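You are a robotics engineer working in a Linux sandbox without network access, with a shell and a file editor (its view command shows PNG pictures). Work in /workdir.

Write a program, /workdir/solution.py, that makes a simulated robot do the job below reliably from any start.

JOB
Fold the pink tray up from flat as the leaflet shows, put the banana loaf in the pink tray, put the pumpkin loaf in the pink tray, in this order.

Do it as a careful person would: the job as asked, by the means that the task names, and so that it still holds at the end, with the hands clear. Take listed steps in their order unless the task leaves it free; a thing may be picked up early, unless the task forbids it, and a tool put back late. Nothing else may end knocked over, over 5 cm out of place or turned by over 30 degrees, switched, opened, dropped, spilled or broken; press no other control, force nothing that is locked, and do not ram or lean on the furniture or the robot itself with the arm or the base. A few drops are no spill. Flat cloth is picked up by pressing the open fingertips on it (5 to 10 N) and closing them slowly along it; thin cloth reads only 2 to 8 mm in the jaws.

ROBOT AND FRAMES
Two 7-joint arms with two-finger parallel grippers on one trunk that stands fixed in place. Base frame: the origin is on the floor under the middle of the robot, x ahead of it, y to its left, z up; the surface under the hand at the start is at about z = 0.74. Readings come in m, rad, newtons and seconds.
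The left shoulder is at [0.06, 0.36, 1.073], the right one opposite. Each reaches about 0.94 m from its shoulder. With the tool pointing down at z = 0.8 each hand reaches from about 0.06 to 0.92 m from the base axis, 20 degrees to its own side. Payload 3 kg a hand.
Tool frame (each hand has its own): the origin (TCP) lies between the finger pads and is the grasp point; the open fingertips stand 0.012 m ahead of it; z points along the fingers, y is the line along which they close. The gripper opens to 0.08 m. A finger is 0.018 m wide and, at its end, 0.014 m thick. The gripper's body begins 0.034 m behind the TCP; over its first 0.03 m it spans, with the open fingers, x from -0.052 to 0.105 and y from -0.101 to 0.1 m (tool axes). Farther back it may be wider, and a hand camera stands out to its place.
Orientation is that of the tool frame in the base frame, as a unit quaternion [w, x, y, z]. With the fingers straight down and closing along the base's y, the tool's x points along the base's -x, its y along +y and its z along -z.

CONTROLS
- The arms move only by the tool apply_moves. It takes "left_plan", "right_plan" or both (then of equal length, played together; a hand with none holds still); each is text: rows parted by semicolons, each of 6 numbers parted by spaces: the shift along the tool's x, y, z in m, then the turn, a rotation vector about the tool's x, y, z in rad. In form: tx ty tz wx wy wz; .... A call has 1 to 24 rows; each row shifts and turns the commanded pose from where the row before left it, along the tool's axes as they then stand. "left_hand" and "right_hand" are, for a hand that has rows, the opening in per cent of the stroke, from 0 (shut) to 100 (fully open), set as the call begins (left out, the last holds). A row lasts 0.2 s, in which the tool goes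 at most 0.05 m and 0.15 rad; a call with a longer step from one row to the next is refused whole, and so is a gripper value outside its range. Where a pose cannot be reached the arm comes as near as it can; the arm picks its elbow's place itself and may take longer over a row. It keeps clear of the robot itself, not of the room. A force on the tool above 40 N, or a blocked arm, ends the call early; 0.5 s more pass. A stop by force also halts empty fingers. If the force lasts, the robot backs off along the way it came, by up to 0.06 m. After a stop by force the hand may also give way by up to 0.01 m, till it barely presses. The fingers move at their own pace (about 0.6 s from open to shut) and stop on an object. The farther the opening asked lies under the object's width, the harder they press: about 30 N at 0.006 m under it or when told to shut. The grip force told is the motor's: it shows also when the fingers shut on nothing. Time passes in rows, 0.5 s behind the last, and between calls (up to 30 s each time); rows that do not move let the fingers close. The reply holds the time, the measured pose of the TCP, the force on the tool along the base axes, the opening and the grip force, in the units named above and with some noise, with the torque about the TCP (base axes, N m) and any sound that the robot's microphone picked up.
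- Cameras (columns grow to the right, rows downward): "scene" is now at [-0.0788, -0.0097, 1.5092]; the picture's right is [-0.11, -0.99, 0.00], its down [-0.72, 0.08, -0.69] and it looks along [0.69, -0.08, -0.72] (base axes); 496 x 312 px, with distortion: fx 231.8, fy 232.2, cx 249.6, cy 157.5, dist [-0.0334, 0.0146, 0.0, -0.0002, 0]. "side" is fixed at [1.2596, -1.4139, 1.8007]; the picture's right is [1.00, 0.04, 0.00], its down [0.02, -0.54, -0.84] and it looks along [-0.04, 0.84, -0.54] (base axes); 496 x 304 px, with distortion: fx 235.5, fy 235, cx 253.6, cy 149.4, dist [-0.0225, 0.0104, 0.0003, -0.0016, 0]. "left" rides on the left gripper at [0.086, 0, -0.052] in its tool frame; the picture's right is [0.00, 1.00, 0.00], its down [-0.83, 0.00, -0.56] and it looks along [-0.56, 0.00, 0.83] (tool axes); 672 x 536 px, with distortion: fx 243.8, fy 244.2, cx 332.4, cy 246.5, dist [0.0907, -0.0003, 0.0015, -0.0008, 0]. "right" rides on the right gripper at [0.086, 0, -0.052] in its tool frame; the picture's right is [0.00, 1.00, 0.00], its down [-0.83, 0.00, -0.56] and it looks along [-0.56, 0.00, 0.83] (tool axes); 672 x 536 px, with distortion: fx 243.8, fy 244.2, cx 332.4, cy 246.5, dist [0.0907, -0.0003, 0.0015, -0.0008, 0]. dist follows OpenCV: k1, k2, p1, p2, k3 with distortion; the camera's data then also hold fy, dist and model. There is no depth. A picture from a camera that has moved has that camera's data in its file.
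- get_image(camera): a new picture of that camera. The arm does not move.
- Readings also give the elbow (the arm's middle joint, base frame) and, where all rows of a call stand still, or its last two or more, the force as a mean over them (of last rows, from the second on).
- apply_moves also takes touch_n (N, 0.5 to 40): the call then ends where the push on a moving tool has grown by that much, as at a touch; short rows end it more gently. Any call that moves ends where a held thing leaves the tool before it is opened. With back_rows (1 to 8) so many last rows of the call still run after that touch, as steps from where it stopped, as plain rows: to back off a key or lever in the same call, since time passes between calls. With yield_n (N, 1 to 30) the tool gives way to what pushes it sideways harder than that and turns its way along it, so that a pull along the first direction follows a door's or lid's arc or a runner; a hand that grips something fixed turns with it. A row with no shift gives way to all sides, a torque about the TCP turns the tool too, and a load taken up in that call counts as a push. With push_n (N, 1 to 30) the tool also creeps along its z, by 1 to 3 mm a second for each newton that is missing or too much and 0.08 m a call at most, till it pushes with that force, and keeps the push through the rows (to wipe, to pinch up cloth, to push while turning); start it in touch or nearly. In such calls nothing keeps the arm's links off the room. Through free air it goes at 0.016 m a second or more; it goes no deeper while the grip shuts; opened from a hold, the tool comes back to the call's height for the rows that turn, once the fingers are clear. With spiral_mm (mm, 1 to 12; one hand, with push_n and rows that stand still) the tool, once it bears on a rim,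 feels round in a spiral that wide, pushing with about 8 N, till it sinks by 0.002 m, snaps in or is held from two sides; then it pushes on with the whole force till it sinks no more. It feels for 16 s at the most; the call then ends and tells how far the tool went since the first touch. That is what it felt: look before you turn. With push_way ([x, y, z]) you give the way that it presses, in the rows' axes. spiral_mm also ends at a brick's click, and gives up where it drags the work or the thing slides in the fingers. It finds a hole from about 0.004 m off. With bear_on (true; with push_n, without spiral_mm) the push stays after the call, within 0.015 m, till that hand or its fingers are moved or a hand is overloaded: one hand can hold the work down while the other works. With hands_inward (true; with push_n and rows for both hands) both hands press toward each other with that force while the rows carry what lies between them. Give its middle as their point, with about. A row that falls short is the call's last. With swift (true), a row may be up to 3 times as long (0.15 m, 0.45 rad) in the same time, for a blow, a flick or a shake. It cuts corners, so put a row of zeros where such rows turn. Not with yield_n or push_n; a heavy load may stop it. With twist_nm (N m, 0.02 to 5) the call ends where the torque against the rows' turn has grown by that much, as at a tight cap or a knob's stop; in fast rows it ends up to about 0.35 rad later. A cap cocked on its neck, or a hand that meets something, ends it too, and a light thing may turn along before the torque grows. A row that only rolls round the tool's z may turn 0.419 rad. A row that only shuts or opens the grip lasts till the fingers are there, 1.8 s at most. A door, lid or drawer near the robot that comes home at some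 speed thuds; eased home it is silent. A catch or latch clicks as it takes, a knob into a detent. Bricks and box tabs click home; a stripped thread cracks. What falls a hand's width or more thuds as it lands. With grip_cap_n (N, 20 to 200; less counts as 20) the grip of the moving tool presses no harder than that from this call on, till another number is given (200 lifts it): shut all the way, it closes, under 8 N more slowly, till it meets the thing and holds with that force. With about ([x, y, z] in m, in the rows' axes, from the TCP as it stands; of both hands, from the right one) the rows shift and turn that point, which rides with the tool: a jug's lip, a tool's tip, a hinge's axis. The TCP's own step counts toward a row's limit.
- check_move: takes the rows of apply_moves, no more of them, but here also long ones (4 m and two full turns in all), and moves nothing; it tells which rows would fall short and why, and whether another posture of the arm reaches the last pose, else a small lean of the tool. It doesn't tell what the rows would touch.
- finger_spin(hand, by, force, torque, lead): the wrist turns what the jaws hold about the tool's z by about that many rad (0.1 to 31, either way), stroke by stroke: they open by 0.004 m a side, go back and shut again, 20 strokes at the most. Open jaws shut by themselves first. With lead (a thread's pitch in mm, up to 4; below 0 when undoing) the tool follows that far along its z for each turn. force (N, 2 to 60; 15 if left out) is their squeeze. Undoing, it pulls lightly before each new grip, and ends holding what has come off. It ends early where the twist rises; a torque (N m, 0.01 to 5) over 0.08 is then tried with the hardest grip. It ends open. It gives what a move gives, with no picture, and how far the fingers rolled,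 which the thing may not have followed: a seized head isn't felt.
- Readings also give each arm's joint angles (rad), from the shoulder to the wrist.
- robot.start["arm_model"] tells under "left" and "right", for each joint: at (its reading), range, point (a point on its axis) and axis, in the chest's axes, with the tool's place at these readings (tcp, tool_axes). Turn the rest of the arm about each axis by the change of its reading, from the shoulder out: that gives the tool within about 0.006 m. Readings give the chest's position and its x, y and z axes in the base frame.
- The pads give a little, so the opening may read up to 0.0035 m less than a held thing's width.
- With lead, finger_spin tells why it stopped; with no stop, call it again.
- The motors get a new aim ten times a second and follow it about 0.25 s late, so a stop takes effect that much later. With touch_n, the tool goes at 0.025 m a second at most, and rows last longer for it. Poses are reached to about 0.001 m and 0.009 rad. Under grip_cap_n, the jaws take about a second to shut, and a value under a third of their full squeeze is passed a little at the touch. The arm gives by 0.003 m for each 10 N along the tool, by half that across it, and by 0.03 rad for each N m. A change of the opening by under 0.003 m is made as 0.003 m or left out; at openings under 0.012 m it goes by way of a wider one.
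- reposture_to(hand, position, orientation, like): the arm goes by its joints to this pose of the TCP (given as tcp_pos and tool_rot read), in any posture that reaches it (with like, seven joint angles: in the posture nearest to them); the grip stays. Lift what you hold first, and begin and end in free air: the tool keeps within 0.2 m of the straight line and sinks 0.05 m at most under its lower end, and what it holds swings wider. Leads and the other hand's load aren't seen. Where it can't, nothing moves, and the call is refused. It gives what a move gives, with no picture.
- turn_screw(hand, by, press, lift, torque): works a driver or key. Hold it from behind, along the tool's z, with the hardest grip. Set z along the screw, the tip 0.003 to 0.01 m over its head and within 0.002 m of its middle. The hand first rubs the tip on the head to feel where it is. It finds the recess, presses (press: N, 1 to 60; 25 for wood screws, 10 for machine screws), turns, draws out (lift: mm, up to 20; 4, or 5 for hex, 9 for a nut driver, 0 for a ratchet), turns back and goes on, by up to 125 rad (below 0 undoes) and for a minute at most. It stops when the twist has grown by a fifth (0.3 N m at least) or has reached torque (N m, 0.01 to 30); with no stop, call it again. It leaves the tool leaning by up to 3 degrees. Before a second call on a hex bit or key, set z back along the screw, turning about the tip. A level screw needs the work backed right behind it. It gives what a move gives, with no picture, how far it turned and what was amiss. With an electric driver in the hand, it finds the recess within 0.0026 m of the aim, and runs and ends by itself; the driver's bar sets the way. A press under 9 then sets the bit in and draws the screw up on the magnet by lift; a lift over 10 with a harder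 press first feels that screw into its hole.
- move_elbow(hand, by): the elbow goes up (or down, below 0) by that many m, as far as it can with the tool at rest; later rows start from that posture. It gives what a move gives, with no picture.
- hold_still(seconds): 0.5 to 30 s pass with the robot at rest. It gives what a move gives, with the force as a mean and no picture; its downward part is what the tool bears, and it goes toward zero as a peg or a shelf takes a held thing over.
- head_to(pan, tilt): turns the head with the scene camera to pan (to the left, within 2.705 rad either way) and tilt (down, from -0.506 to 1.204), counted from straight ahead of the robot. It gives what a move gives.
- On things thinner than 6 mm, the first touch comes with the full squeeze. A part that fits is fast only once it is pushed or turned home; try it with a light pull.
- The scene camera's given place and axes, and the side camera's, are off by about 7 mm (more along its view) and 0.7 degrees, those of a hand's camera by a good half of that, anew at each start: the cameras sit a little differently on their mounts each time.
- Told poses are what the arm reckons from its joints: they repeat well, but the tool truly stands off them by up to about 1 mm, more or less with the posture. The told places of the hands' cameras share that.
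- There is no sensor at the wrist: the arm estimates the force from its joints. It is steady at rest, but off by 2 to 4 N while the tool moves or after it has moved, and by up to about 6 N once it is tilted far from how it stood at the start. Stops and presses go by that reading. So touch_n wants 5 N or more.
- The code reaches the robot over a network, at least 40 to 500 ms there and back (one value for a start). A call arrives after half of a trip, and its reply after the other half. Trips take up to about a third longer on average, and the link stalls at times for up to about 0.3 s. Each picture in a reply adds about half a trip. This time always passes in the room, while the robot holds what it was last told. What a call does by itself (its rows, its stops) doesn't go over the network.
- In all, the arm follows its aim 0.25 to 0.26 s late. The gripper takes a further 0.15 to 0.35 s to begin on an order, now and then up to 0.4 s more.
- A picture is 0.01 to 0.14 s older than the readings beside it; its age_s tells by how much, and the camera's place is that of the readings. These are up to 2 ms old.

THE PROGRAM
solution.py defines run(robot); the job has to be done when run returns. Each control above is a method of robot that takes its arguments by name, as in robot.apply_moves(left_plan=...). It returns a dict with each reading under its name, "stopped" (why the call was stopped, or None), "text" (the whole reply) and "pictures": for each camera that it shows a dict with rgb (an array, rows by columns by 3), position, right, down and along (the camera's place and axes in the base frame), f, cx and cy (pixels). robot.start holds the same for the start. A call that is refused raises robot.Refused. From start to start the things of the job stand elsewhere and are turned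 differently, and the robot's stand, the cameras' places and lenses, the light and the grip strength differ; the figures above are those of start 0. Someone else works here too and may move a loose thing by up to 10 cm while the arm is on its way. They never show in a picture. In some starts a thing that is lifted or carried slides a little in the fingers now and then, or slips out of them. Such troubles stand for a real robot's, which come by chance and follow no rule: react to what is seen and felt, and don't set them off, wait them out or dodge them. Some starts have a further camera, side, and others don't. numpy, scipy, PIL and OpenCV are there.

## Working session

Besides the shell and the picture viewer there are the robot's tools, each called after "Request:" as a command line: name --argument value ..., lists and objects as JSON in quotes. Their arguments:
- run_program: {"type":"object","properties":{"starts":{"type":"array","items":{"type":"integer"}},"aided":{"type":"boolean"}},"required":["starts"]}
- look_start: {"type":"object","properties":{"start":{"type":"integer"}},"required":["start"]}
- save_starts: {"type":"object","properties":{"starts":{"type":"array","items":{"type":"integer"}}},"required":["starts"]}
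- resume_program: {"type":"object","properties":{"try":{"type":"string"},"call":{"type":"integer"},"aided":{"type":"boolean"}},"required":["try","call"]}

Start 0 reads:
time_s: 0.0
left_tcp_pos: [0.6021, 0.2377, 1.0519]
left_tool_rot: [0.0, -0.001, 1.0, 0.0]
left_force: [0.0, 0.0, 0.0]
left_moment: [0.0, 0.0, 0.0]
left_opening: 0.08
left_finger_force: 0.0
left_joint angles: [0.138, 0.042, 0.086, 2.068, -0.005, 1.03, 0.227]
left_elbow: [0.154, 0.3401, 1.385]
right_tcp_pos: [0.4879, -0.2412, 0.9993]
right_tool_rot: [0.0, 0.0, 1.0, 0.0]
right_force: [0.0, 0.0, 0.0]
right_moment: [0.0, 0.0, 0.0]
right_opening: 0.08
right_finger_force: 0.0
right_joint angles: [0.154, -0.215, 0.117, 2.508, 0.033, 0.845, 0.246]
right_elbow: [0.0711, -0.348, 1.3989]
chest position: [-0.0001, -0.0001, 1.0731]
chest axes: [[1.0, 0.0, 0.0], [0.0, 1.0, 0.0], [0.0, 0.0, 1.0]]
head pan, tilt: [-0.113, 0.81]
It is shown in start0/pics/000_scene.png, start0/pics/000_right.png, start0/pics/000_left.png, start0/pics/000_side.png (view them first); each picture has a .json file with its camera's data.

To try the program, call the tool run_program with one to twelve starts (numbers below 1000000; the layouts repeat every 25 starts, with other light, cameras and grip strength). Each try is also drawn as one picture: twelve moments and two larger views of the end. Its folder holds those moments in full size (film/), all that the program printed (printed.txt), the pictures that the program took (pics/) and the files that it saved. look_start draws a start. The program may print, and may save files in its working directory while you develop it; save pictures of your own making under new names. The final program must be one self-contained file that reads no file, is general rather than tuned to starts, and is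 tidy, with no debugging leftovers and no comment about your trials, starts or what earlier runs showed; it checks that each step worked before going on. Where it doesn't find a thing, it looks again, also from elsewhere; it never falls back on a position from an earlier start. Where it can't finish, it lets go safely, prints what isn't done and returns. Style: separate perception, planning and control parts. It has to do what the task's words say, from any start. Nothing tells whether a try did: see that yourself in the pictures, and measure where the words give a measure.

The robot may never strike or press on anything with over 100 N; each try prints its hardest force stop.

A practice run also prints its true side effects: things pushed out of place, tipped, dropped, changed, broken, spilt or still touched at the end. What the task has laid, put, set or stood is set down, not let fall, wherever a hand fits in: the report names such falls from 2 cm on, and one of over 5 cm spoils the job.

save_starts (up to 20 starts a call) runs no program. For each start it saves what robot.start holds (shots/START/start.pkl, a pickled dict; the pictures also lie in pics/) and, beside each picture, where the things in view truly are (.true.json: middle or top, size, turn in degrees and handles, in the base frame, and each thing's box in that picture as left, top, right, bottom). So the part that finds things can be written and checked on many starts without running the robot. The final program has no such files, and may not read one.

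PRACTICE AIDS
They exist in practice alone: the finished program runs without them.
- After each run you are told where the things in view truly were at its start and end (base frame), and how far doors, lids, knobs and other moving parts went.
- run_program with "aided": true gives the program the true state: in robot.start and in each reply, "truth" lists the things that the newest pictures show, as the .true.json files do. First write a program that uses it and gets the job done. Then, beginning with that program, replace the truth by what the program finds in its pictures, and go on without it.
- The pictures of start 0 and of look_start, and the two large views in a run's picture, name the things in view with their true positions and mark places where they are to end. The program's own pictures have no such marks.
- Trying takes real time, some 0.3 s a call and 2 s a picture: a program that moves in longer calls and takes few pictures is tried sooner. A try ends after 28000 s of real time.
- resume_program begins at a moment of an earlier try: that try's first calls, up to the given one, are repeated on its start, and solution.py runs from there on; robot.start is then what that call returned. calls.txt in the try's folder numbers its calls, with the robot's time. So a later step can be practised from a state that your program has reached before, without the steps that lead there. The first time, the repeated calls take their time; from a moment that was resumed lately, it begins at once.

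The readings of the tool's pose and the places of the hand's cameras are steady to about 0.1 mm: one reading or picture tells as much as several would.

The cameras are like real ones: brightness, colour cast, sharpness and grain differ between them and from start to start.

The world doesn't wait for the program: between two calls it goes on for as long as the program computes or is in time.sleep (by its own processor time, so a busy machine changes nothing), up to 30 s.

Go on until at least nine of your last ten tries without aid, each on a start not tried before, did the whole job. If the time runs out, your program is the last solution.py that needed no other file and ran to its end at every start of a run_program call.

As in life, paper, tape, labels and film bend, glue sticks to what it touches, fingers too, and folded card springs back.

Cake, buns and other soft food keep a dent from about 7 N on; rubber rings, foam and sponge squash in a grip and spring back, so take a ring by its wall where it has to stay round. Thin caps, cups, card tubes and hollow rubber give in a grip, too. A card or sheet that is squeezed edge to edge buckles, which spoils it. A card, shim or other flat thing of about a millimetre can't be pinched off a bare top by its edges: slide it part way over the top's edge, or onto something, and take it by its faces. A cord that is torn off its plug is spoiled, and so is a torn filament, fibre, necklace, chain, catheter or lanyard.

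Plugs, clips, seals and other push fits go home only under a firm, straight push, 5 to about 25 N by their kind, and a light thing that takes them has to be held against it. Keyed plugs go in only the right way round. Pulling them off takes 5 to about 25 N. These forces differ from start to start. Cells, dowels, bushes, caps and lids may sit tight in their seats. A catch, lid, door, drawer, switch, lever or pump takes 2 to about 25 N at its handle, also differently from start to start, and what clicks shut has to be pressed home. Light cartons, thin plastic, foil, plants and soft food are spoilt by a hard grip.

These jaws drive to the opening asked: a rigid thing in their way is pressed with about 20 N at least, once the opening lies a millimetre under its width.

```bash
cd /workdir; ls -laR . | head -50; cat start0/pics/*.json | head -150; nproc; free -g; python3 -c "import cv2, scipy, numpy; print(cv2.__version__, scipy.__version__, numpy.__version__)"; pip list 2>/dev/null
```

```text
.:
total 16
drwxr-xr-x  4 agent agent 4096 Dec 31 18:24 .
drwxr-xr-x 22 root  root  4096 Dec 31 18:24 ..
drwxr-xr-x  2 agent agent 4096 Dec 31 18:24 pics
drwxr-xr-x  3 agent agent 4096 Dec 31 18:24 start0

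./pics:
total 8
drwxr-xr-x 2 agent agent 4096 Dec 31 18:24 .
drwxr-xr-x 4 agent agent 4096 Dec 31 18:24 ..

./start0:
total 12
drwxr-xr-x 3 agent agent 4096 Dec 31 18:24 .
drwxr-xr-x 4 agent agent 4096 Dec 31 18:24 ..
drwxr-xr-x 2 agent agent 4096 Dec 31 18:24 pics

./start0/pics:
total 1440
drwxr-xr-x 2 agent agent   4096 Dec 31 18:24 .
drwxr-xr-x 3 agent agent   4096 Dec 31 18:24 ..
-rw-r--r-- 1 agent agent    272 Jan  1  1970 000_left.json
-rw-r--r-- 1 agent agent 442743 Jan  1  1970 000_left.png
-rw-r--r-- 1 agent agent    273 Jan  1  1970 000_right.json
-rw-r--r-- 1 agent agent 482757 Jan  1  1970 000_right.png
-rw-r--r-- 1 agent agent    277 Jan  1  1970 000_scene.json
-rw-r--r-- 1 agent agent 249510 Jan  1  1970 000_scene.png
-rw-r--r-- 1 agent agent    276 Jan  1  1970 000_side.json
-rw-r--r-- 1 agent agent 270314 Jan  1  1970 000_side.png
{"position": [0.516, 0.237, 1.1032], "right": [-0.0008, 1.0, 0.0004], "down": [0.8259, 0.0004, 0.5638], "along": [0.5638, 0.0008, -0.8259], "f": 243.8, "cx": 332.4, "cy": 246.5, "fy": 244.2, "dist": [0.0907, -0.0003, 0.0015, -0.0008, 0], "model": "radial", "age_s": 0.051}{"position": [0.4018, -0.2418, 1.0522], "right": [0.0018, 1.0, 0.0008], "down": [0.8264, -0.002, 0.563], "along": [0.563, -0.0005, -0.8264], "f": 243.8, "cx": 332.4, "cy": 246.5, "fy": 244.2, "dist": [0.0907, -0.0003, 0.0015, -0.0008, 0], "model": "radial", "age_s": 0.033}{"position": [-0.0788, -0.0097, 1.5092], "right": [-0.1136, -0.9935, 0.0], "down": [-0.7195, 0.0823, -0.6895], "along": [0.6851, -0.0784, -0.7242], "f": 231.8, "cx": 249.6, "cy": 157.5, "fy": 232.2, "dist": [-0.0334, 0.0146, 0.0, -0.0002, 0], "model": "radial", "age_s": 0.046}{"position": [1.2596, -1.4139, 1.8007], "right": [0.999, 0.0449, 0.0], "down": [0.0242, -0.5381, -0.8425], "along": [-0.0378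, 0.8417, -0.5387], "f": 235.5, "cx": 253.6, "cy": 149.4, "fy": 235.0, "dist": [-0.0225, 0.0104, 0.0003, -0.0016, 0], "model": "radial", "age_s": 0.021}2
               total        used        free      shared  buff/cache   available
Mem:               3           0           3           0           0           3
Swap:              0           0           0
4.12.0 1.16.1 2.3.5
```

View /workdir/start0/pics/000_scene.png

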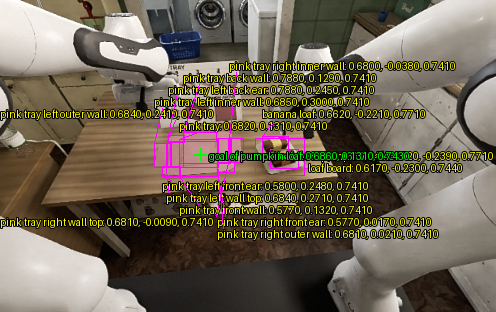

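View /workdir/start0/pics/000_right.png

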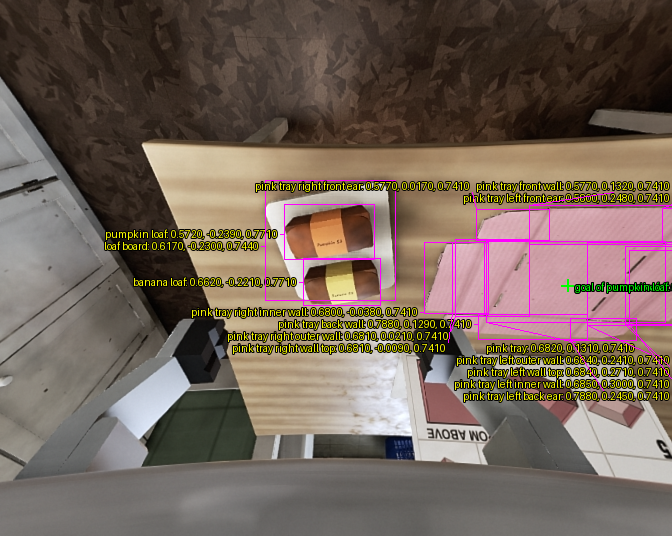

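View /workdir/start0/pics/000_left.png

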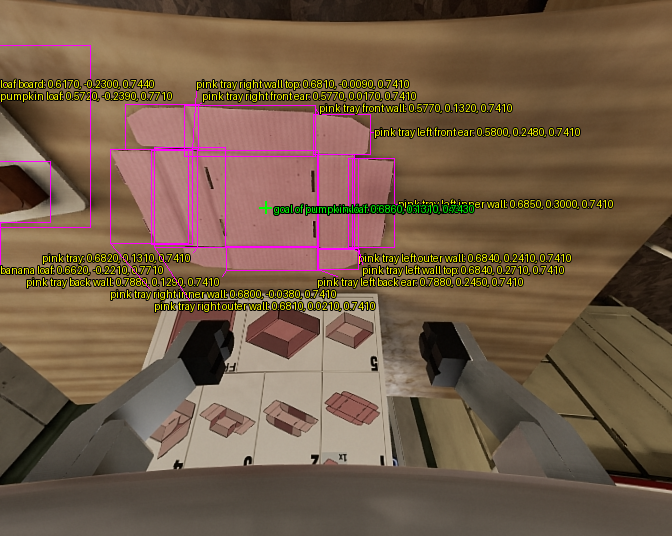

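View /workdir/start0/pics/000_side.png

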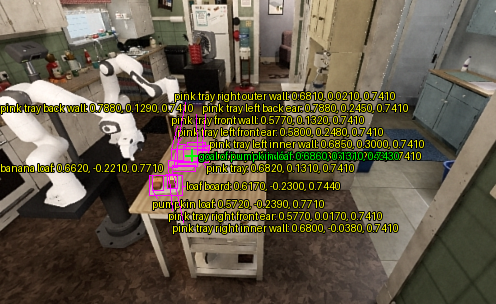

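Request:
save_starts --starts '[0,1,2,3,4,5,6,7,8,9,10,11,12]'

```text
shots/0: start.pkl, pics/000_scene.true.json, pics/000_right.true.json, pics/000_left.true.json, pics/000_side.true.json
shots/1: start.pkl, pics/000_scene.true.json, pics/000_right.true.json, pics/000_left.true.json, pics/000_side.true.json
shots/2: start.pkl, pics/000_scene.true.json, pics/000_right.true.json, pics/000_left.true.json, pics/000_side.true.json
shots/3: start.pkl, pics/000_scene.true.json, pics/000_right.true.json, pics/000_left.true.json, pics/000_side.true.json
shots/4: start.pkl, pics/000_scene.true.json, pics/000_right.true.json, pics/000_left.true.json, pics/000_side.true.json
shots/5: start.pkl, pics/000_scene.true.json, pics/000_right.true.json, pics/000_left.true.json, pics/000_side.true.json
shots/6: start.pkl, pics/000_scene.true.json, pics/000_right.true.json, pics/000_left.true.json, pics/000_side.true.json
shots/7: start.pkl, pics/000_scene.true.json, pics/000_right.true.json, pics/000_left.true.json, pics/000_side.true.json
shots/8: start.pkl, pics/000_scene.true.json, pics/000_right.true.json, pics/000_left.true.json, pics/000_side.true.json
shots/9: start.pkl, pics/000_scene.true.json, pics/000_right.true.json, pics/000_left.true.json, pics/000_side.true.json
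shots/10: start.pkl, pics/000_scene.true.json, pics/000_right.true.json, pics/000_left.true.json, pics/000_side.true.json
shots/11: start.pkl, pics/000_scene.true.json, pics/000_right.true.json, pics/000_left.true.json, pics/000_side.true.json
shots/12: start.pkl, pics/000_scene.true.json, pics/000_right.true.json, pics/000_left.true.json, pics/000_side.true.json
```

```bash
cd /workdir; ls shots/0 shots/0/pics; python3 -c "
import json,pickle
d=json.load(open('shots/0/pics/000_left.true.json'))
for x in (d if isinstance(d,list) else d.items()): print(x)
s=pickle.load(open('shots/0/start.pkl','rb'))
for k,v in s.items():
    if k=='pictures':
        for c,p in v.items(): print(c,{a:(b.shape if a=='rgb' else b) for a,b in p.items()})
    else: print(k,v)
"
```

```text
shots/0:
pics
start.pkl

shots/0/pics:
000_left.json
000_left.png
000_left.true.json
000_right.json
000_right.png
000_right.true.json
000_scene.json
000_scene.png
000_scene.true.json
000_side.json
000_side.png
000_side.true.json
('time_s', 0.0)
('things', [{'name': 'pink tray', 'centre': [0.682, 0.131, 0.741], 'size': [0.166, 0.158, 0.003], 'yaw': -91.0, 'tilt': 0, 'foot_top_z': [0.74, 0.743], 'box': [197, 150, 318, 247]}, {'name': 'banana loaf', 'centre': [0.662, -0.221, 0.771], 'size': [0.112, 0.054, 0.046], 'yaw': 102.0, 'tilt': 0, 'foot_top_z': [0.748, 0.794], 'box': [-50, 161, 50, 222]}, {'name': 'pink tray inside', 'top': [0.686, 0.131, 0.743], 'size': [0.122, 0.131], 'yaw': -91.0}, {'name': 'pumpkin loaf', 'centre': [0.572, -0.239, 0.771], 'size': [0.112, 0.054, 0.046], 'yaw': 102.0, 'tilt': 0, 'foot_top_z': [0.748, 0.794], 'box': [-56, 95, -25, 132]}, {'name': 'loaf board', 'centre': [0.617, -0.23, 0.744], 'size': [0.17, 0.19, 0.008], 'yaw': 102.0, 'tilt': 0, 'foot_top_z': [0.74, 0.748], 'box': [-61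, 45, 90, 227]}, {'name': 'pink tray left front ear', 'centre': [0.58, 0.248, 0.741], 'handles': [[0.584, 0.279, 0.741]], 'moves': 'turns', 'axis': [1.0, -0.01, 0.0], 'pivot': [0.577, 0.212, 0.741], 'now': 0.0, 'shut_open': [90.0, 0.0], 'box': [313, 114, 370, 154]}, {'name': 'pink tray left outer wall', 'centre': [0.684, 0.241, 0.741], 'moves': 'turns', 'axis': [1.0, -0.01, 0.0], 'pivot': [0.684, 0.214, 0.741], 'now': 0.0, 'shut_open': [90.0, 0.0], 'box': [317, 154, 354, 249]}, {'name': 'pink tray left wall top', 'centre': [0.684, 0.271, 0.741], 'moves': 'turns', 'axis': [1.0, -0.01, 0.0], 'pivot': [0.684, 0.267, 0.741], 'now': 0.0, 'shut_open': [90.0, 0.0], 'box': [348, 158, 358, 247]}, {'name': 'pink tray left inner wall', 'centre': [0.685, 0.3, 0.741], 'handles': [[0.685, 0.318, 0.741]], 'moves': 'turns', 'axis': [1.0, -0.01, 0.0], 'pivot': [0.684, 0.274, 0.741], 'now': 0.0, 'shut_open': [90.0, 0.0], 'box': [352, 158, 394, 247]}, {'name': 'pink tray front wall', 'centre': [0.577, 0.132, 0.741], 'moves': 'turns', 'axis': [0.01, 1.0, 0.0], 'pivot': [0.604, 0.132, 0.741], 'now': 0.0, 'shut_open': [90.0, 0.0], 'box': [184, 105, 315, 156]}, {'name': 'pink tray left back ear', 'centre': [0.788, 0.245, 0.741], 'handles': [[0.785, 0.276, 0.741]], 'moves': 'turns', 'axis': [1.0, -0.01, 0.0], 'pivot': [0.79, 0.209, 0.741], 'now': 0.0, 'shut_open': [90.0, 0.0], 'box': [317, 248, 358, 269]}, {'name': 'pink tray right front ear', 'centre': [0.577, 0.017, 0.741], 'handles': [[0.58, -0.015, 0.741]], 'moves': 'turns', 'axis': [-1.0, 0.01, 0.0], 'pivot': [0.575, 0.052, 0.741], 'now': 0.0, 'shut_open': [90.0, 0.0], 'box': [125, 104, 198, 149]}, {'name': 'pink tray back wall', 'centre': [0.788, 0.129, 0.741], 'moves': 'turns', 'axis': [-0.01, -1.0, 0.0], 'pivot': [0.761, 0.13, 0.741], 'now':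 -0.0, 'shut_open': [90.0, 0.0], 'box': [226, 246, 318, 270]}, {'name': 'pink tray right inner wall', 'centre': [0.68, -0.038, 0.741], 'handles': [[0.68, -0.057, 0.741]], 'moves': 'turns', 'axis': [-1.0, 0.01, 0.0], 'pivot': [0.681, -0.012, 0.741], 'now': 0.0, 'shut_open': [90.0, 0.0], 'box': [110, 149, 188, 243]}, {'name': 'pink tray right outer wall', 'centre': [0.681, 0.021, 0.741], 'moves': 'turns', 'axis': [-1.0, 0.01, 0.0], 'pivot': [0.681, 0.047, 0.741], 'now': 0.0, 'shut_open': [90.0, 0.0], 'box': [154, 147, 225, 247]}, {'name': 'pink tray right wall top', 'centre': [0.681, -0.009, 0.741], 'moves': 'turns', 'axis': [-1.0, 0.01, 0.0], 'pivot': [0.681, -0.006, 0.741], 'now': 0.0, 'shut_open': [90.0, 0.0], 'box': [151, 150, 192, 244]}])
stopped None
text time_s: 0.0
left_tcp_pos: [0.6021, 0.2377, 1.0519]
left_tool_rot: [0.0, -0.001, 1.0, 0.0]
left_force: [0.0, 0.0, 0.0]
left_moment: [0.0, 0.0, 0.0]
left_opening: 0.08
left_finger_force: 0.0
left_joint angles: [0.138, 0.042, 0.086, 2.068, -0.005, 1.03, 0.227]
left_elbow: [0.154, 0.3401, 1.385]
right_tcp_pos: [0.4879, -0.2412, 0.9993]
right_tool_rot: [0.0, 0.0, 1.0, 0.0]
right_force: [0.0, 0.0, 0.0]
right_moment: [0.0, 0.0, 0.0]
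right_opening: 0.08
right_finger_force: 0.0
right_joint angles: [0.154, -0.215, 0.117, 2.508, 0.033, 0.845, 0.246]
right_elbow: [0.0711, -0.348, 1.3989]
chest position: [-0.0001, -0.0001, 1.0731]
chest axes: [[1.0, 0.0, 0.0], [0.0, 1.0, 0.0], [0.0, 0.0, 1.0]]
head pan, tilt: [-0.113, 0.81]
time_s 0.0
left_tcp_pos [0.6021, 0.2377, 1.0519]
left_tool_rot [0.0, -0.001, 1.0, 0.0]
left_force [0.0, 0.0, 0.0]
left_moment [0.0, 0.0, 0.0]
left_opening 0.08
left_finger_force 0.0
left_joint angles [0.138, 0.042, 0.086, 2.068, -0.005, 1.03, 0.227]
left_elbow [0.154, 0.3401, 1.385]
right_tcp_pos [0.4879, -0.2412, 0.9993]
right_tool_rot [0.0, 0.0, 1.0, 0.0]
right_force [0.0, 0.0, 0.0]
right_moment [0.0, 0.0, 0.0]
right_opening 0.08
right_finger_force 0.0
right_joint angles [0.154, -0.215, 0.117, 2.508, 0.033, 0.845, 0.246]
right_elbow [0.0711, -0.348, 1.3989]
chest position [-0.0001, -0.0001, 1.0731]
chest axes [[1.0, 0.0, 0.0], [0.0, 1.0, 0.0], [0.0, 0.0, 1.0]]
head pan, tilt [-0.113, 0.81]
scene {'position': array([-0.0788, -0.0097,  1.5092]), 'right': array([-0.1136, -0.9935,  0.    ]), 'down': array([-0.7195,  0.0823, -0.6895]), 'along': array([ 0.6851, -0.0784, -0.7242]), 'f': 231.8, 'cx': 249.6, 'cy': 157.5, 'fy': 232.2, 'dist': array([-0.0334,  0.0146,  0.    , -0.0002,  0.    ]), 'model': 'radial', 'age_s': 0.046, 'rgb': (312, 496, 3)}
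right {'position': array([ 0.4018, -0.2418,  1.0522]), 'right': array([1.8e-03, 1.0e+00, 8.0e-04]), 'down': array([ 0.8264, -0.002 ,  0.563 ]), 'along': array([ 5.630e-01, -5.000e-04, -8.264e-01]), 'f': 243.8, 'cx': 332.4, 'cy': 246.5, 'fy': 244.2, 'dist': array([ 0.0907, -0.0003,  0.0015, -0.0008,  0.    ]), 'model': 'radial', 'age_s': 0.033, 'rgb': (536, 672, 3)}
left {'position': array([0.516 , 0.237 , 1.1032]), 'right': array([-8.e-04,  1.e+00,  4.e-04]), 'down': array([8.259e-01, 4.000e-04, 5.638e-01]), 'along': array([ 5.638e-01,  8.000e-04, -8.259e-01]), 'f': 243.8, 'cx': 332.4, 'cy': 246.5, 'fy': 244.2, 'dist': array([ 0.0907, -0.0003,  0.0015, -0.0008,  0.    ]), 'model': 'radial', 'age_s': 0.051, 'rgb': (536, 672, 3)}
side {'position': array([ 1.2596, -1.4139,  1.8007]), 'right': array([0.999 , 0.0449, 0.    ]), 'down': array([ 0.0242, -0.5381, -0.8425]), 'along': array([-0.0378,  0.8417, -0.5387]), 'f': 235.5, 'cx': 253.6, 'cy': 149.4, 'fy': 235.0, 'dist': array([-0.0225,  0.0104,  0.0003, -0.0016,  0.    ]), 'model': 'radial', 'age_s': 0.021, 'rgb': (304, 496, 3)}
arm_model {'left': {'at': [0.1384, 0.04224, 0.08465, 2.06839, -0.00454, 1.03027, 0.22707], 'range': [[-2.86234, 2.86234], [-1.72788, 1.72788], [-2.86234, 2.86234], [0.10472, 3.03687], [-2.86234, 2.86234], [-0.57596, 3.12414], [-3.64774, 2.07694]], 'point': [[0.06, 0.36, 0.0], [0.06, 0.36, 0.0], [0.0732, 0.3582, 0.3157], [0.1536, 0.3399, 0.3122], [0.5161, 0.2573, 0.1857], [0.5161, 0.2573, 0.1857], [0.602, 0.2376, 0.0788]], 'axis': [[0.0, 0.0, -1.0], [0.1379, 0.9904, 0.0], [-0.0418, 0.0058, -0.9991], [0.2211, 0.9752, -0.0036], [-0.8362, 0.1915, 0.5139], [0.2234, 0.9747, 0.0003], [-0.0008, -0.0001, 1.0]], 'slides': [False, False, False, False, False, False, False], 'tcp': [0.602, 0.2376, -0.0212], 'tool_axes':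 [[-1.0, -0.0018, -0.0008], [-0.0018, 1.0, 0.0001], [0.0008, 0.0001, -1.0]]}, 'right': {'at': [0.15272, -0.21415, 0.11764, 2.50874, 0.03368, 0.84544, 0.24627], 'range': [[-2.86234, 2.86234], [-1.72788, 1.72788], [-2.86234, 2.86234], [0.10472, 3.03687], [-2.86234, 2.86234], [-0.57596, 3.12414], [-3.64774, 2.07694]], 'point': [[0.06, -0.36, 0.0], [0.06, -0.36, 0.0], [-0.0063, -0.3702, 0.3088], [0.0713, -0.3485, 0.3262], [0.4025, -0.2626, 0.1333], [0.4025, -0.2626, 0.1333], [0.4879, -0.2412, 0.0263]], 'axis': [[0.0, 0.0, 1.0], [-0.1522, 0.9884, 0.0], [-0.21, -0.0323, 0.9772], [-0.2645, 0.9641, -0.0249], [0.726, 0.1821, -0.6631], [-0.243, 0.97, 0.0003], [0.0003, 0.0004, -1.0]], 'slides': [False, False, False, False, False, False, False], 'tcp': [0.4879, -0.2411, -0.0737], 'tool_axes': [[-1.0, 0.0008, -0.0003], [0.0008, 1.0, 0.0004], [0.0003, 0.0004, -1.0]]}}
```

```bash
cd /workdir; mkdir -p tools tmp; python3 -c "
import json,pickle,glob,numpy as np
for i in range(13):
    T={}
    for f in glob.glob(f'shots/{i}/pics/*.true.json'):
        for t in json.load(open(f))['things']: T[t['name']]=t
    s=pickle.load(open(f'shots/{i}/start.pkl','rb'))
    print(i, list(s['pictures']), s['left_tcp_pos'], s['right_tcp_pos'], s['head pan, tilt'])
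    for n,t in T.items():
        if 'wall' in n or 'ear' in n: continue
        print('   ',{k:v for k,v in t.items() if k not in('box','tilt')})
    for n in ['pink tray left outer wall','pink tray left wall top','pink tray left inner wall','pink tray front wall','pink tray left front ear']:
        t=T.get(n)
        if t: 
            c=np.array(T['pink tray']['centre']); a=np.radians(T['pink tray']['yaw']); R=np.array([[np.cos(a),np.sin(a),0],[-np.sin(a),np.cos(a),0],[0,0,1]])
            print('      ',n, np.round(R@(np.array(t['centre'])-c),3), np.round(R@(np.array(t['pivot'])-c),3),t['now'])
"
python3 -c "
from PIL import Image
im=Image.open('/workdir/shots/0/pics/000_left.png'); im.crop((90,80,430,480)).resize((1020,1200),Image.LANCZOS).save('/workdir/tmp/a.png')
im=Image.open('/workdir/shots/0/pics/000_scene.png'); im.resize((1488,936),Image.LANCZOS).save('/workdir/tmp/b.png')
"
```

```text
0 ['scene', 'right', 'left', 'side'] [0.6021, 0.2377, 1.0519] [0.4879, -0.2412, 0.9993] [-0.113, 0.81]
    {'name': 'pink tray', 'centre': [0.682, 0.131, 0.741], 'size': [0.166, 0.158, 0.003], 'yaw': -91.0, 'foot_top_z': [0.74, 0.743]}
    {'name': 'banana loaf', 'centre': [0.662, -0.221, 0.771], 'size': [0.112, 0.054, 0.046], 'yaw': 102.0, 'foot_top_z': [0.748, 0.794]}
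    {'name': 'pink tray inside', 'top': [0.686, 0.131, 0.743], 'size': [0.122, 0.131], 'yaw': -91.0}
    {'name': 'pumpkin loaf', 'centre': [0.572, -0.239, 0.771], 'size': [0.112, 0.054, 0.046], 'yaw': 102.0, 'foot_top_z': [0.748, 0.794]}
    {'name': 'loaf board', 'centre': [0.617, -0.23, 0.744], 'size': [0.17, 0.19, 0.008], 'yaw': 102.0, 'foot_top_z': [0.74, 0.748]}
       pink tray left outer wall [-0.11  0.    0.  ] [-0.083  0.001  0.   ] 0.0
       pink tray left wall top [-0.14 -0.    0.  ] [-0.136 -0.     0.   ] 0.0
       pink tray left inner wall [-0.169  0.     0.   ] [-0.143 -0.     0.   ] 0.0
       pink tray front wall [ 0.001 -0.105  0.   ] [ 0.    -0.078  0.   ] 0.0
       pink tray left front ear [-0.115 -0.104  0.   ] [-0.079 -0.106  0.   ] 0.0
1 ['scene', 'right', 'left', 'side'] [0.5253, 0.2847, 0.9789] [0.5772, -0.236, 1.0596] [-0.094, 0.77]
    {'name': 'pink tray', 'centre': [0.711, 0.183, 0.741], 'size': [0.166, 0.158, 0.003], 'yaw': 95.0, 'foot_top_z': [0.74, 0.743]}
    {'name': 'banana loaf', 'centre': [0.809, -0.296, 0.771], 'size': [0.112, 0.054, 0.046], 'yaw': 4.0, 'foot_top_z': [0.748, 0.794]}
    {'name': 'pink tray inside', 'top': [0.707, 0.183, 0.743], 'size': [0.122, 0.131], 'yaw': 95.0}
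    {'name': 'pumpkin loaf', 'centre': [0.803, -0.205, 0.771], 'size': [0.112, 0.054, 0.046], 'yaw': 4.0, 'foot_top_z': [0.748, 0.794]}
    {'name': 'loaf board', 'centre': [0.806, -0.25, 0.744], 'size': [0.17, 0.19, 0.008], 'yaw': 4.0, 'foot_top_z': [0.74, 0.748]}
       pink tray left outer wall [-0.109 -0.     0.   ] [-0.083 -0.001  0.   ] 0.0
       pink tray left wall top [-0.14  -0.001  0.   ] [-0.137 -0.001  0.   ] 0.0
       pink tray left inner wall [-0.169 -0.001  0.   ] [-0.143 -0.001  0.   ] 0.0
       pink tray front wall [ 0.001 -0.106  0.   ] [ 0.    -0.079  0.   ] 0.0Traceback (most recent call last):
  File "<string>", line 8, in <module>
    print(i, list(s['pictures']), s['left_tcp_pos'], s['right_tcp_pos'], s['head pan, tilt'])
                                                                         ~^^^^^^^^^^^^^^^^^^
KeyError: 'head pan, tilt'
```

View /workdir/tmp/a.png

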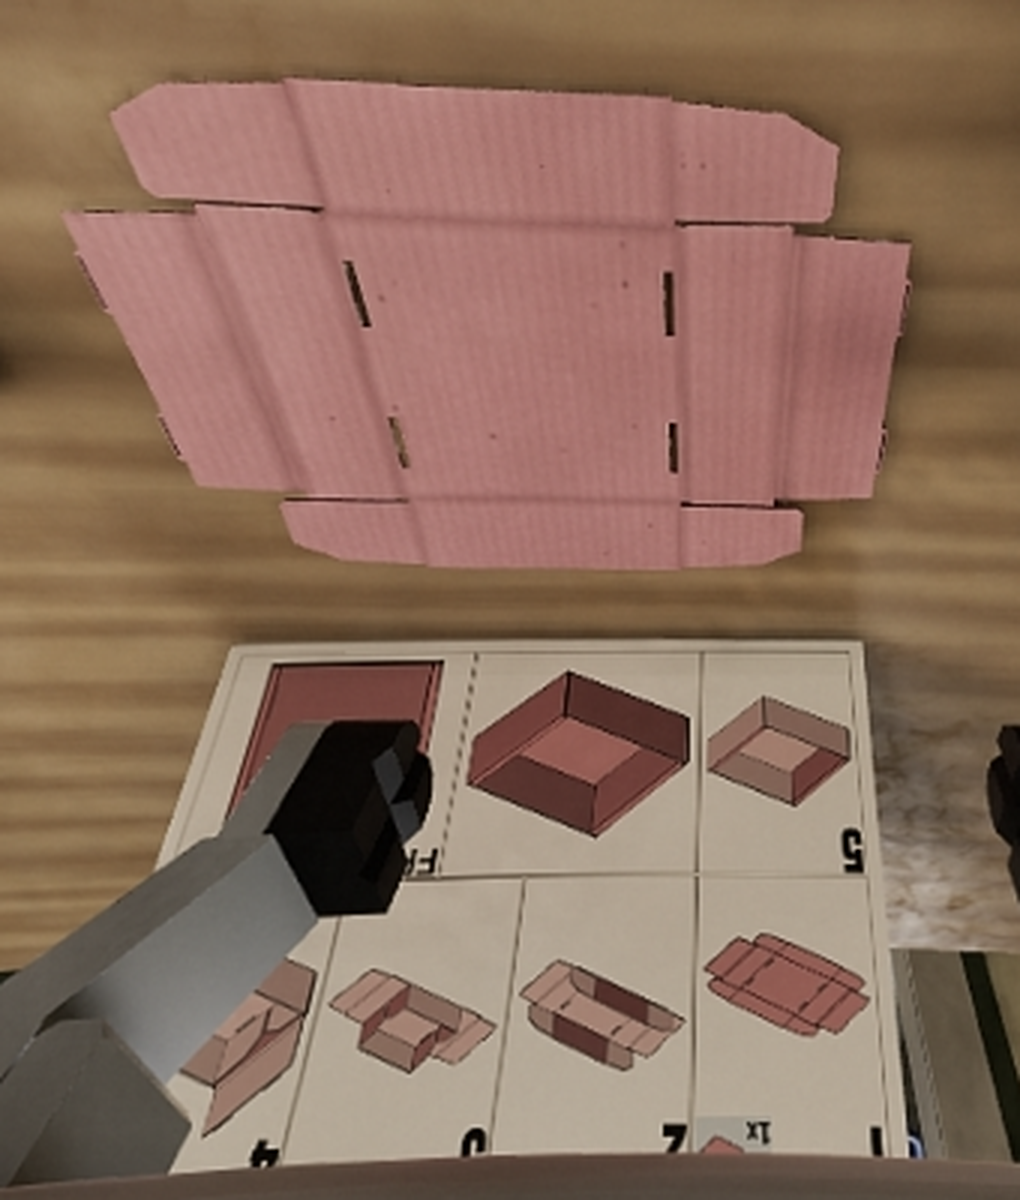

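View /workdir/tmp/b.png

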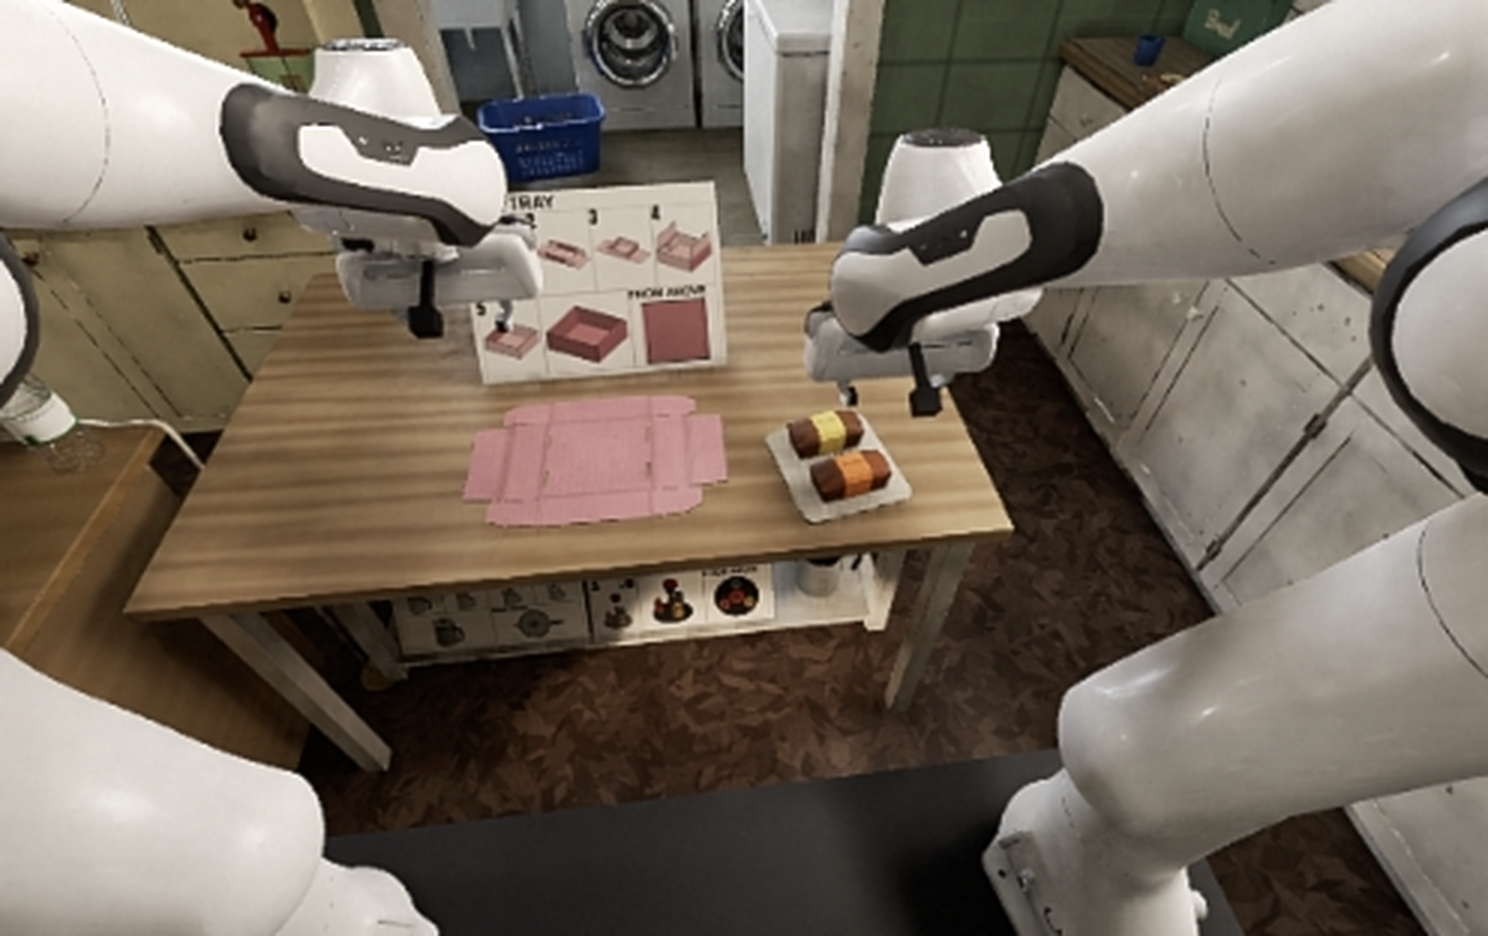

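```bash
cd /workdir; python3 -c "
import json,pickle,glob,numpy as np
for i in range(13):
    T={}
    for f in glob.glob(f'shots/{i}/pics/*.true.json'):
        for t in json.load(open(f))['things']: T[t['name']]=t
    s=pickle.load(open(f'shots/{i}/start.pkl','rb'))
    print(i, list(s['pictures']), s['left_tcp_pos'], s['right_tcp_pos'], s.get('head pan, tilt'), s['chest position'], s['pictures']['scene']['position'], s['pictures']['left']['f'])
    for n,t in T.items():
        if 'wall' in n or 'ear' in n: continue
        print('   ',*[v for k,v in t.items() if k not in('box','tilt')])
"
python3 -c "
from PIL import Image
W=Image.new('RGB',(496*3,312*4))
for i in range(12):
    W.paste(Image.open(f'/workdir/shots/{i+1}/pics/000_scene.png'),((i%3)*496,(i//3)*312))
W.save('/workdir/tmp/a.png')
"
```

```text
0 ['scene', 'right', 'left', 'side'] [0.6021, 0.2377, 1.0519] [0.4879, -0.2412, 0.9993] [-0.113, 0.81] [-0.0001, -0.0001, 1.0731] [-0.0788 -0.0097  1.5092] 243.8
    pink tray [0.682, 0.131, 0.741] [0.166, 0.158, 0.003] -91.0 [0.74, 0.743]
    banana loaf [0.662, -0.221, 0.771] [0.112, 0.054, 0.046] 102.0 [0.748, 0.794]
    pink tray inside [0.686, 0.131, 0.743] [0.122, 0.131] -91.0
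    pumpkin loaf [0.572, -0.239, 0.771] [0.112, 0.054, 0.046] 102.0 [0.748, 0.794]
    loaf board [0.617, -0.23, 0.744] [0.17, 0.19, 0.008] 102.0 [0.74, 0.748]
1 ['scene', 'right', 'left', 'side'] [0.5253, 0.2847, 0.9789] [0.5772, -0.236, 1.0596] [-0.094, 0.77] [-0.0001, 0.0001, 1.073] [-0.0766 -0.0083  1.5126] 243.8
    pink tray [0.711, 0.183, 0.741] [0.166, 0.158, 0.003] 95.0 [0.74, 0.743]
    banana loaf [0.809, -0.296, 0.771] [0.112, 0.054, 0.046] 4.0 [0.748, 0.794]
    pink tray inside [0.707, 0.183, 0.743] [0.122, 0.131] 95.0
    pumpkin loaf [0.803, -0.205, 0.771] [0.112, 0.054, 0.046] 4.0 [0.748, 0.794]
    loaf board [0.806, -0.25, 0.744] [0.17, 0.19, 0.008] 4.0 [0.74, 0.748]
2 ['scene', 'right', 'left', 'side'] [0.5288, 0.2063, 1.0562] [0.627, -0.2193, 0.9794] None [-0.0, 0.0002, 1.0729] [ 0.2962 -0.8623  1.1729] 243.8
    pink tray [0.734, 0.159, 0.741] [0.166, 0.158, 0.003] 81.0 [0.74, 0.743]
    banana loaf [0.656, -0.284, 0.771] [0.112, 0.054, 0.046] -34.0 [0.748, 0.794]
    pink tray inside [0.73, 0.159, 0.743] [0.122, 0.131] 81.0
    pumpkin loaf [0.707, -0.208, 0.771] [0.112, 0.054, 0.046] -34.0 [0.748, 0.794]
    loaf board [0.682, -0.246, 0.744] [0.17, 0.19, 0.008] -34.0 [0.74, 0.748]
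3 ['scene', 'right', 'left', 'side'] [0.5543, 0.1928, 1.0003] [0.6118, -0.1907, 1.0439] None [-0.0, -0.0001, 1.0731] [ 0.8939 -1.06    1.9443] 243.8
    pink tray [0.717, 0.211, 0.741] [0.166, 0.158, 0.003] -64.0 [0.74, 0.743]
    banana loaf [0.736, -0.323, 0.771] [0.112, 0.054, 0.046] 5.0 [0.748, 0.794]
    pink tray inside [0.721, 0.213, 0.743] [0.122, 0.131] -64.0
    pumpkin loaf [0.728, -0.231, 0.771] [0.112, 0.054, 0.046] 5.0 [0.748, 0.794]
    loaf board [0.732, -0.277, 0.744] [0.17, 0.19, 0.008] 5.0 [0.74, 0.748]
4 ['scene', 'right', 'left', 'side'] [0.6221, 0.1726, 0.9828] [0.5079, -0.2089, 0.9775] [-0.19, 0.838] [0.0, -0.0001, 1.073] [-0.0813 -0.016   1.5068] 243.8
    pink tray [0.703, 0.096, 0.741] [0.166, 0.158, 0.003] 63.0 [0.74, 0.743]
    banana loaf [0.672, -0.237, 0.771] [0.112, 0.054, 0.046] 89.0 [0.748, 0.794]
    pink tray inside [0.7, 0.098, 0.743] [0.122, 0.131] 63.0
    pumpkin loaf [0.58, -0.236, 0.771] [0.112, 0.054, 0.046] 89.0 [0.748, 0.794]
    loaf board [0.626, -0.236, 0.744] [0.17, 0.19, 0.008] 89.0 [0.74, 0.748]
5 ['scene', 'right', 'left', 'side'] [0.3118, 0.696, 0.9954] [0.5828, -0.1307, 1.0218] [0.157, 0.759] [0.0001, -0.0001, 1.0731] [-0.0766  0.0138  1.5135] 243.8
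    pink tray [0.742, 0.271, 0.741] [0.166, 0.158, 0.003] -72.0 [0.74, 0.743]
    banana loaf [0.779, -0.076, 0.771] [0.112, 0.054, 0.046] 90.0 [0.748, 0.794]
    pink tray inside [0.745, 0.273, 0.743] [0.122, 0.131] -72.0
    pumpkin loaf [0.687, -0.076, 0.771] [0.112, 0.054, 0.046] 90.0 [0.748, 0.794]
    loaf board [0.733, -0.076, 0.744] [0.17, 0.19, 0.008] 90.0 [0.74, 0.748]
6 ['scene', 'right', 'left', 'side'] [0.6299, 0.1363, 1.0185] [0.5789, -0.2801, 1.0645] [-0.393, 0.702] [-0.0002, 0.0001, 1.0729] [-0.0798 -0.0348  1.5188] 243.8
    pink tray [0.703, 0.038, 0.741] [0.166, 0.158, 0.003] -99.0 [0.74, 0.743]
    banana loaf [0.645, -0.248, 0.771] [0.112, 0.054, 0.046] -144.0 [0.748, 0.794]
    pink tray inside [0.707, 0.037, 0.743] [0.122, 0.131] -99.0
    pumpkin loaf [0.7, -0.322, 0.771] [0.112, 0.054, 0.046] -144.0 [0.748, 0.794]
    loaf board [0.673, -0.285, 0.744] [0.17, 0.19, 0.008] -144.0 [0.74, 0.748]
7 ['scene', 'right', 'left', 'side'] [0.5918, 0.2142, 1.0829] [0.5447, -0.3318, 1.018] [-0.168, 0.791] [0.0, -0.0001, 1.0732] [-0.0784 -0.0145  1.5108] 243.8
    pink tray [0.687, 0.094, 0.741] [0.166, 0.158, 0.003] 66.0 [0.74, 0.743]
    banana loaf [0.712, -0.234, 0.771] [0.112, 0.054, 0.046] 171.0 [0.748, 0.794]
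    pink tray inside [0.684, 0.095, 0.743] [0.122, 0.131] 66.0
    pumpkin loaf [0.697, -0.325, 0.771] [0.112, 0.054, 0.046] 171.0 [0.748, 0.794]
    loaf board [0.704, -0.28, 0.744] [0.17, 0.19, 0.008] 171.0 [0.74, 0.748]
8 ['scene', 'right', 'left', 'side'] [0.488, 0.3224, 0.9881] [0.4017, -0.6037, 0.9838] [0.073, 0.771] [-0.0001, 0.0, 1.0729] [-0.0764  0.0065  1.5125] 243.8
    pink tray [0.704, 0.226, 0.741] [0.166, 0.158, 0.003] 128.0 [0.74, 0.743]
    banana loaf [0.711, -0.059, 0.771] [0.112, 0.054, 0.046] 171.0 [0.748, 0.794]
    pink tray inside [0.701, 0.224, 0.743] [0.122, 0.131] 128.0
    pumpkin loaf [0.697, -0.15, 0.771] [0.112, 0.054, 0.046] 171.0 [0.748, 0.794]
9 ['scene', 'right', 'left', 'side'] [0.5483, 0.1963, 1.0409] [0.5877, -0.3667, 1.011] None [0.0001, -0.0, 1.073] [ 0.0737 -1.7477  1.5406] 243.8
    pink tray [0.718, 0.069, 0.741] [0.166, 0.158, 0.003] -86.0 [0.74, 0.743]
    banana loaf [0.707, -0.33, 0.771] [0.112, 0.054, 0.046] 111.0 [0.748, 0.794]
    pink tray inside [0.722, 0.069, 0.743] [0.122, 0.131] -86.0
    pumpkin loaf [0.621, -0.363, 0.771] [0.112, 0.054, 0.046] 111.0 [0.748, 0.794]
    loaf board [0.664, -0.346, 0.744] [0.17, 0.19, 0.008] 111.0 [0.74, 0.748]
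10 ['scene', 'right', 'left', 'side'] [0.6726, 0.1399, 1.0294] [0.5243, -0.3181, 1.0463] [-0.239, 0.806] [0.0, 0.0001, 1.0731] [-0.0804 -0.0204  1.5094] 243.8
    pink tray [0.675, 0.023, 0.741] [0.166, 0.158, 0.003] -48.0 [0.74, 0.743]
    banana loaf [0.645, -0.369, 0.771] [0.112, 0.054, 0.046] 80.0 [0.748, 0.794]
    pink tray inside [0.678, 0.026, 0.743] [0.122, 0.131] -48.0
    pumpkin loaf [0.555, -0.353, 0.771] [0.112, 0.054, 0.046] 80.0 [0.748, 0.794]
    loaf board [0.6, -0.361, 0.744] [0.17, 0.19, 0.008] 80.0 [0.74, 0.748]
    bake sale leaflet [0.975, 0.11, 0.873] [0.42, 0.193, 0.265] -80.0 [0.74, 1.005]
11 ['scene', 'right', 'left', 'side'] [0.5198, 0.1321, 0.9856] [0.5124, -0.347, 1.0762] [-0.103, 0.785] [-0.0, -0.0, 1.0731] [-0.0774 -0.009   1.5112] 243.8
    pink tray [0.723, 0.046, 0.741] [0.166, 0.158, 0.003] -83.0 [0.74, 0.743]
    banana loaf [0.682, -0.377, 0.771] [0.112, 0.054, 0.046] 44.0 [0.748, 0.794]
    pink tray inside [0.727, 0.046, 0.743] [0.122, 0.131] -83.0
    pumpkin loaf [0.618, -0.311, 0.771] [0.112, 0.054, 0.046] 44.0 [0.748, 0.794]
    loaf board [0.65, -0.344, 0.744] [0.17, 0.19, 0.008] 44.0 [0.74, 0.748]
12 ['scene', 'right', 'left', 'side'] [0.4803, 0.0679, 0.9866] [0.5428, -0.3365, 1.061] [-0.23, 0.768] [0.0001, -0.0, 1.0729] [-0.0783 -0.0201  1.5128] 243.8
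    pink tray [0.678, 0.049, 0.741] [0.166, 0.158, 0.003] -104.0 [0.74, 0.743]
    banana loaf [0.758, -0.364, 0.771] [0.112, 0.054, 0.046] 107.0 [0.748, 0.794]
    pink tray inside [0.682, 0.048, 0.743] [0.122, 0.131] -104.0
    pumpkin loaf [0.67, -0.39, 0.771] [0.112, 0.054, 0.046] 107.0 [0.748, 0.794]
    loaf board [0.714, -0.377, 0.744] [0.17, 0.19, 0.008] 107.0 [0.74, 0.748]
```

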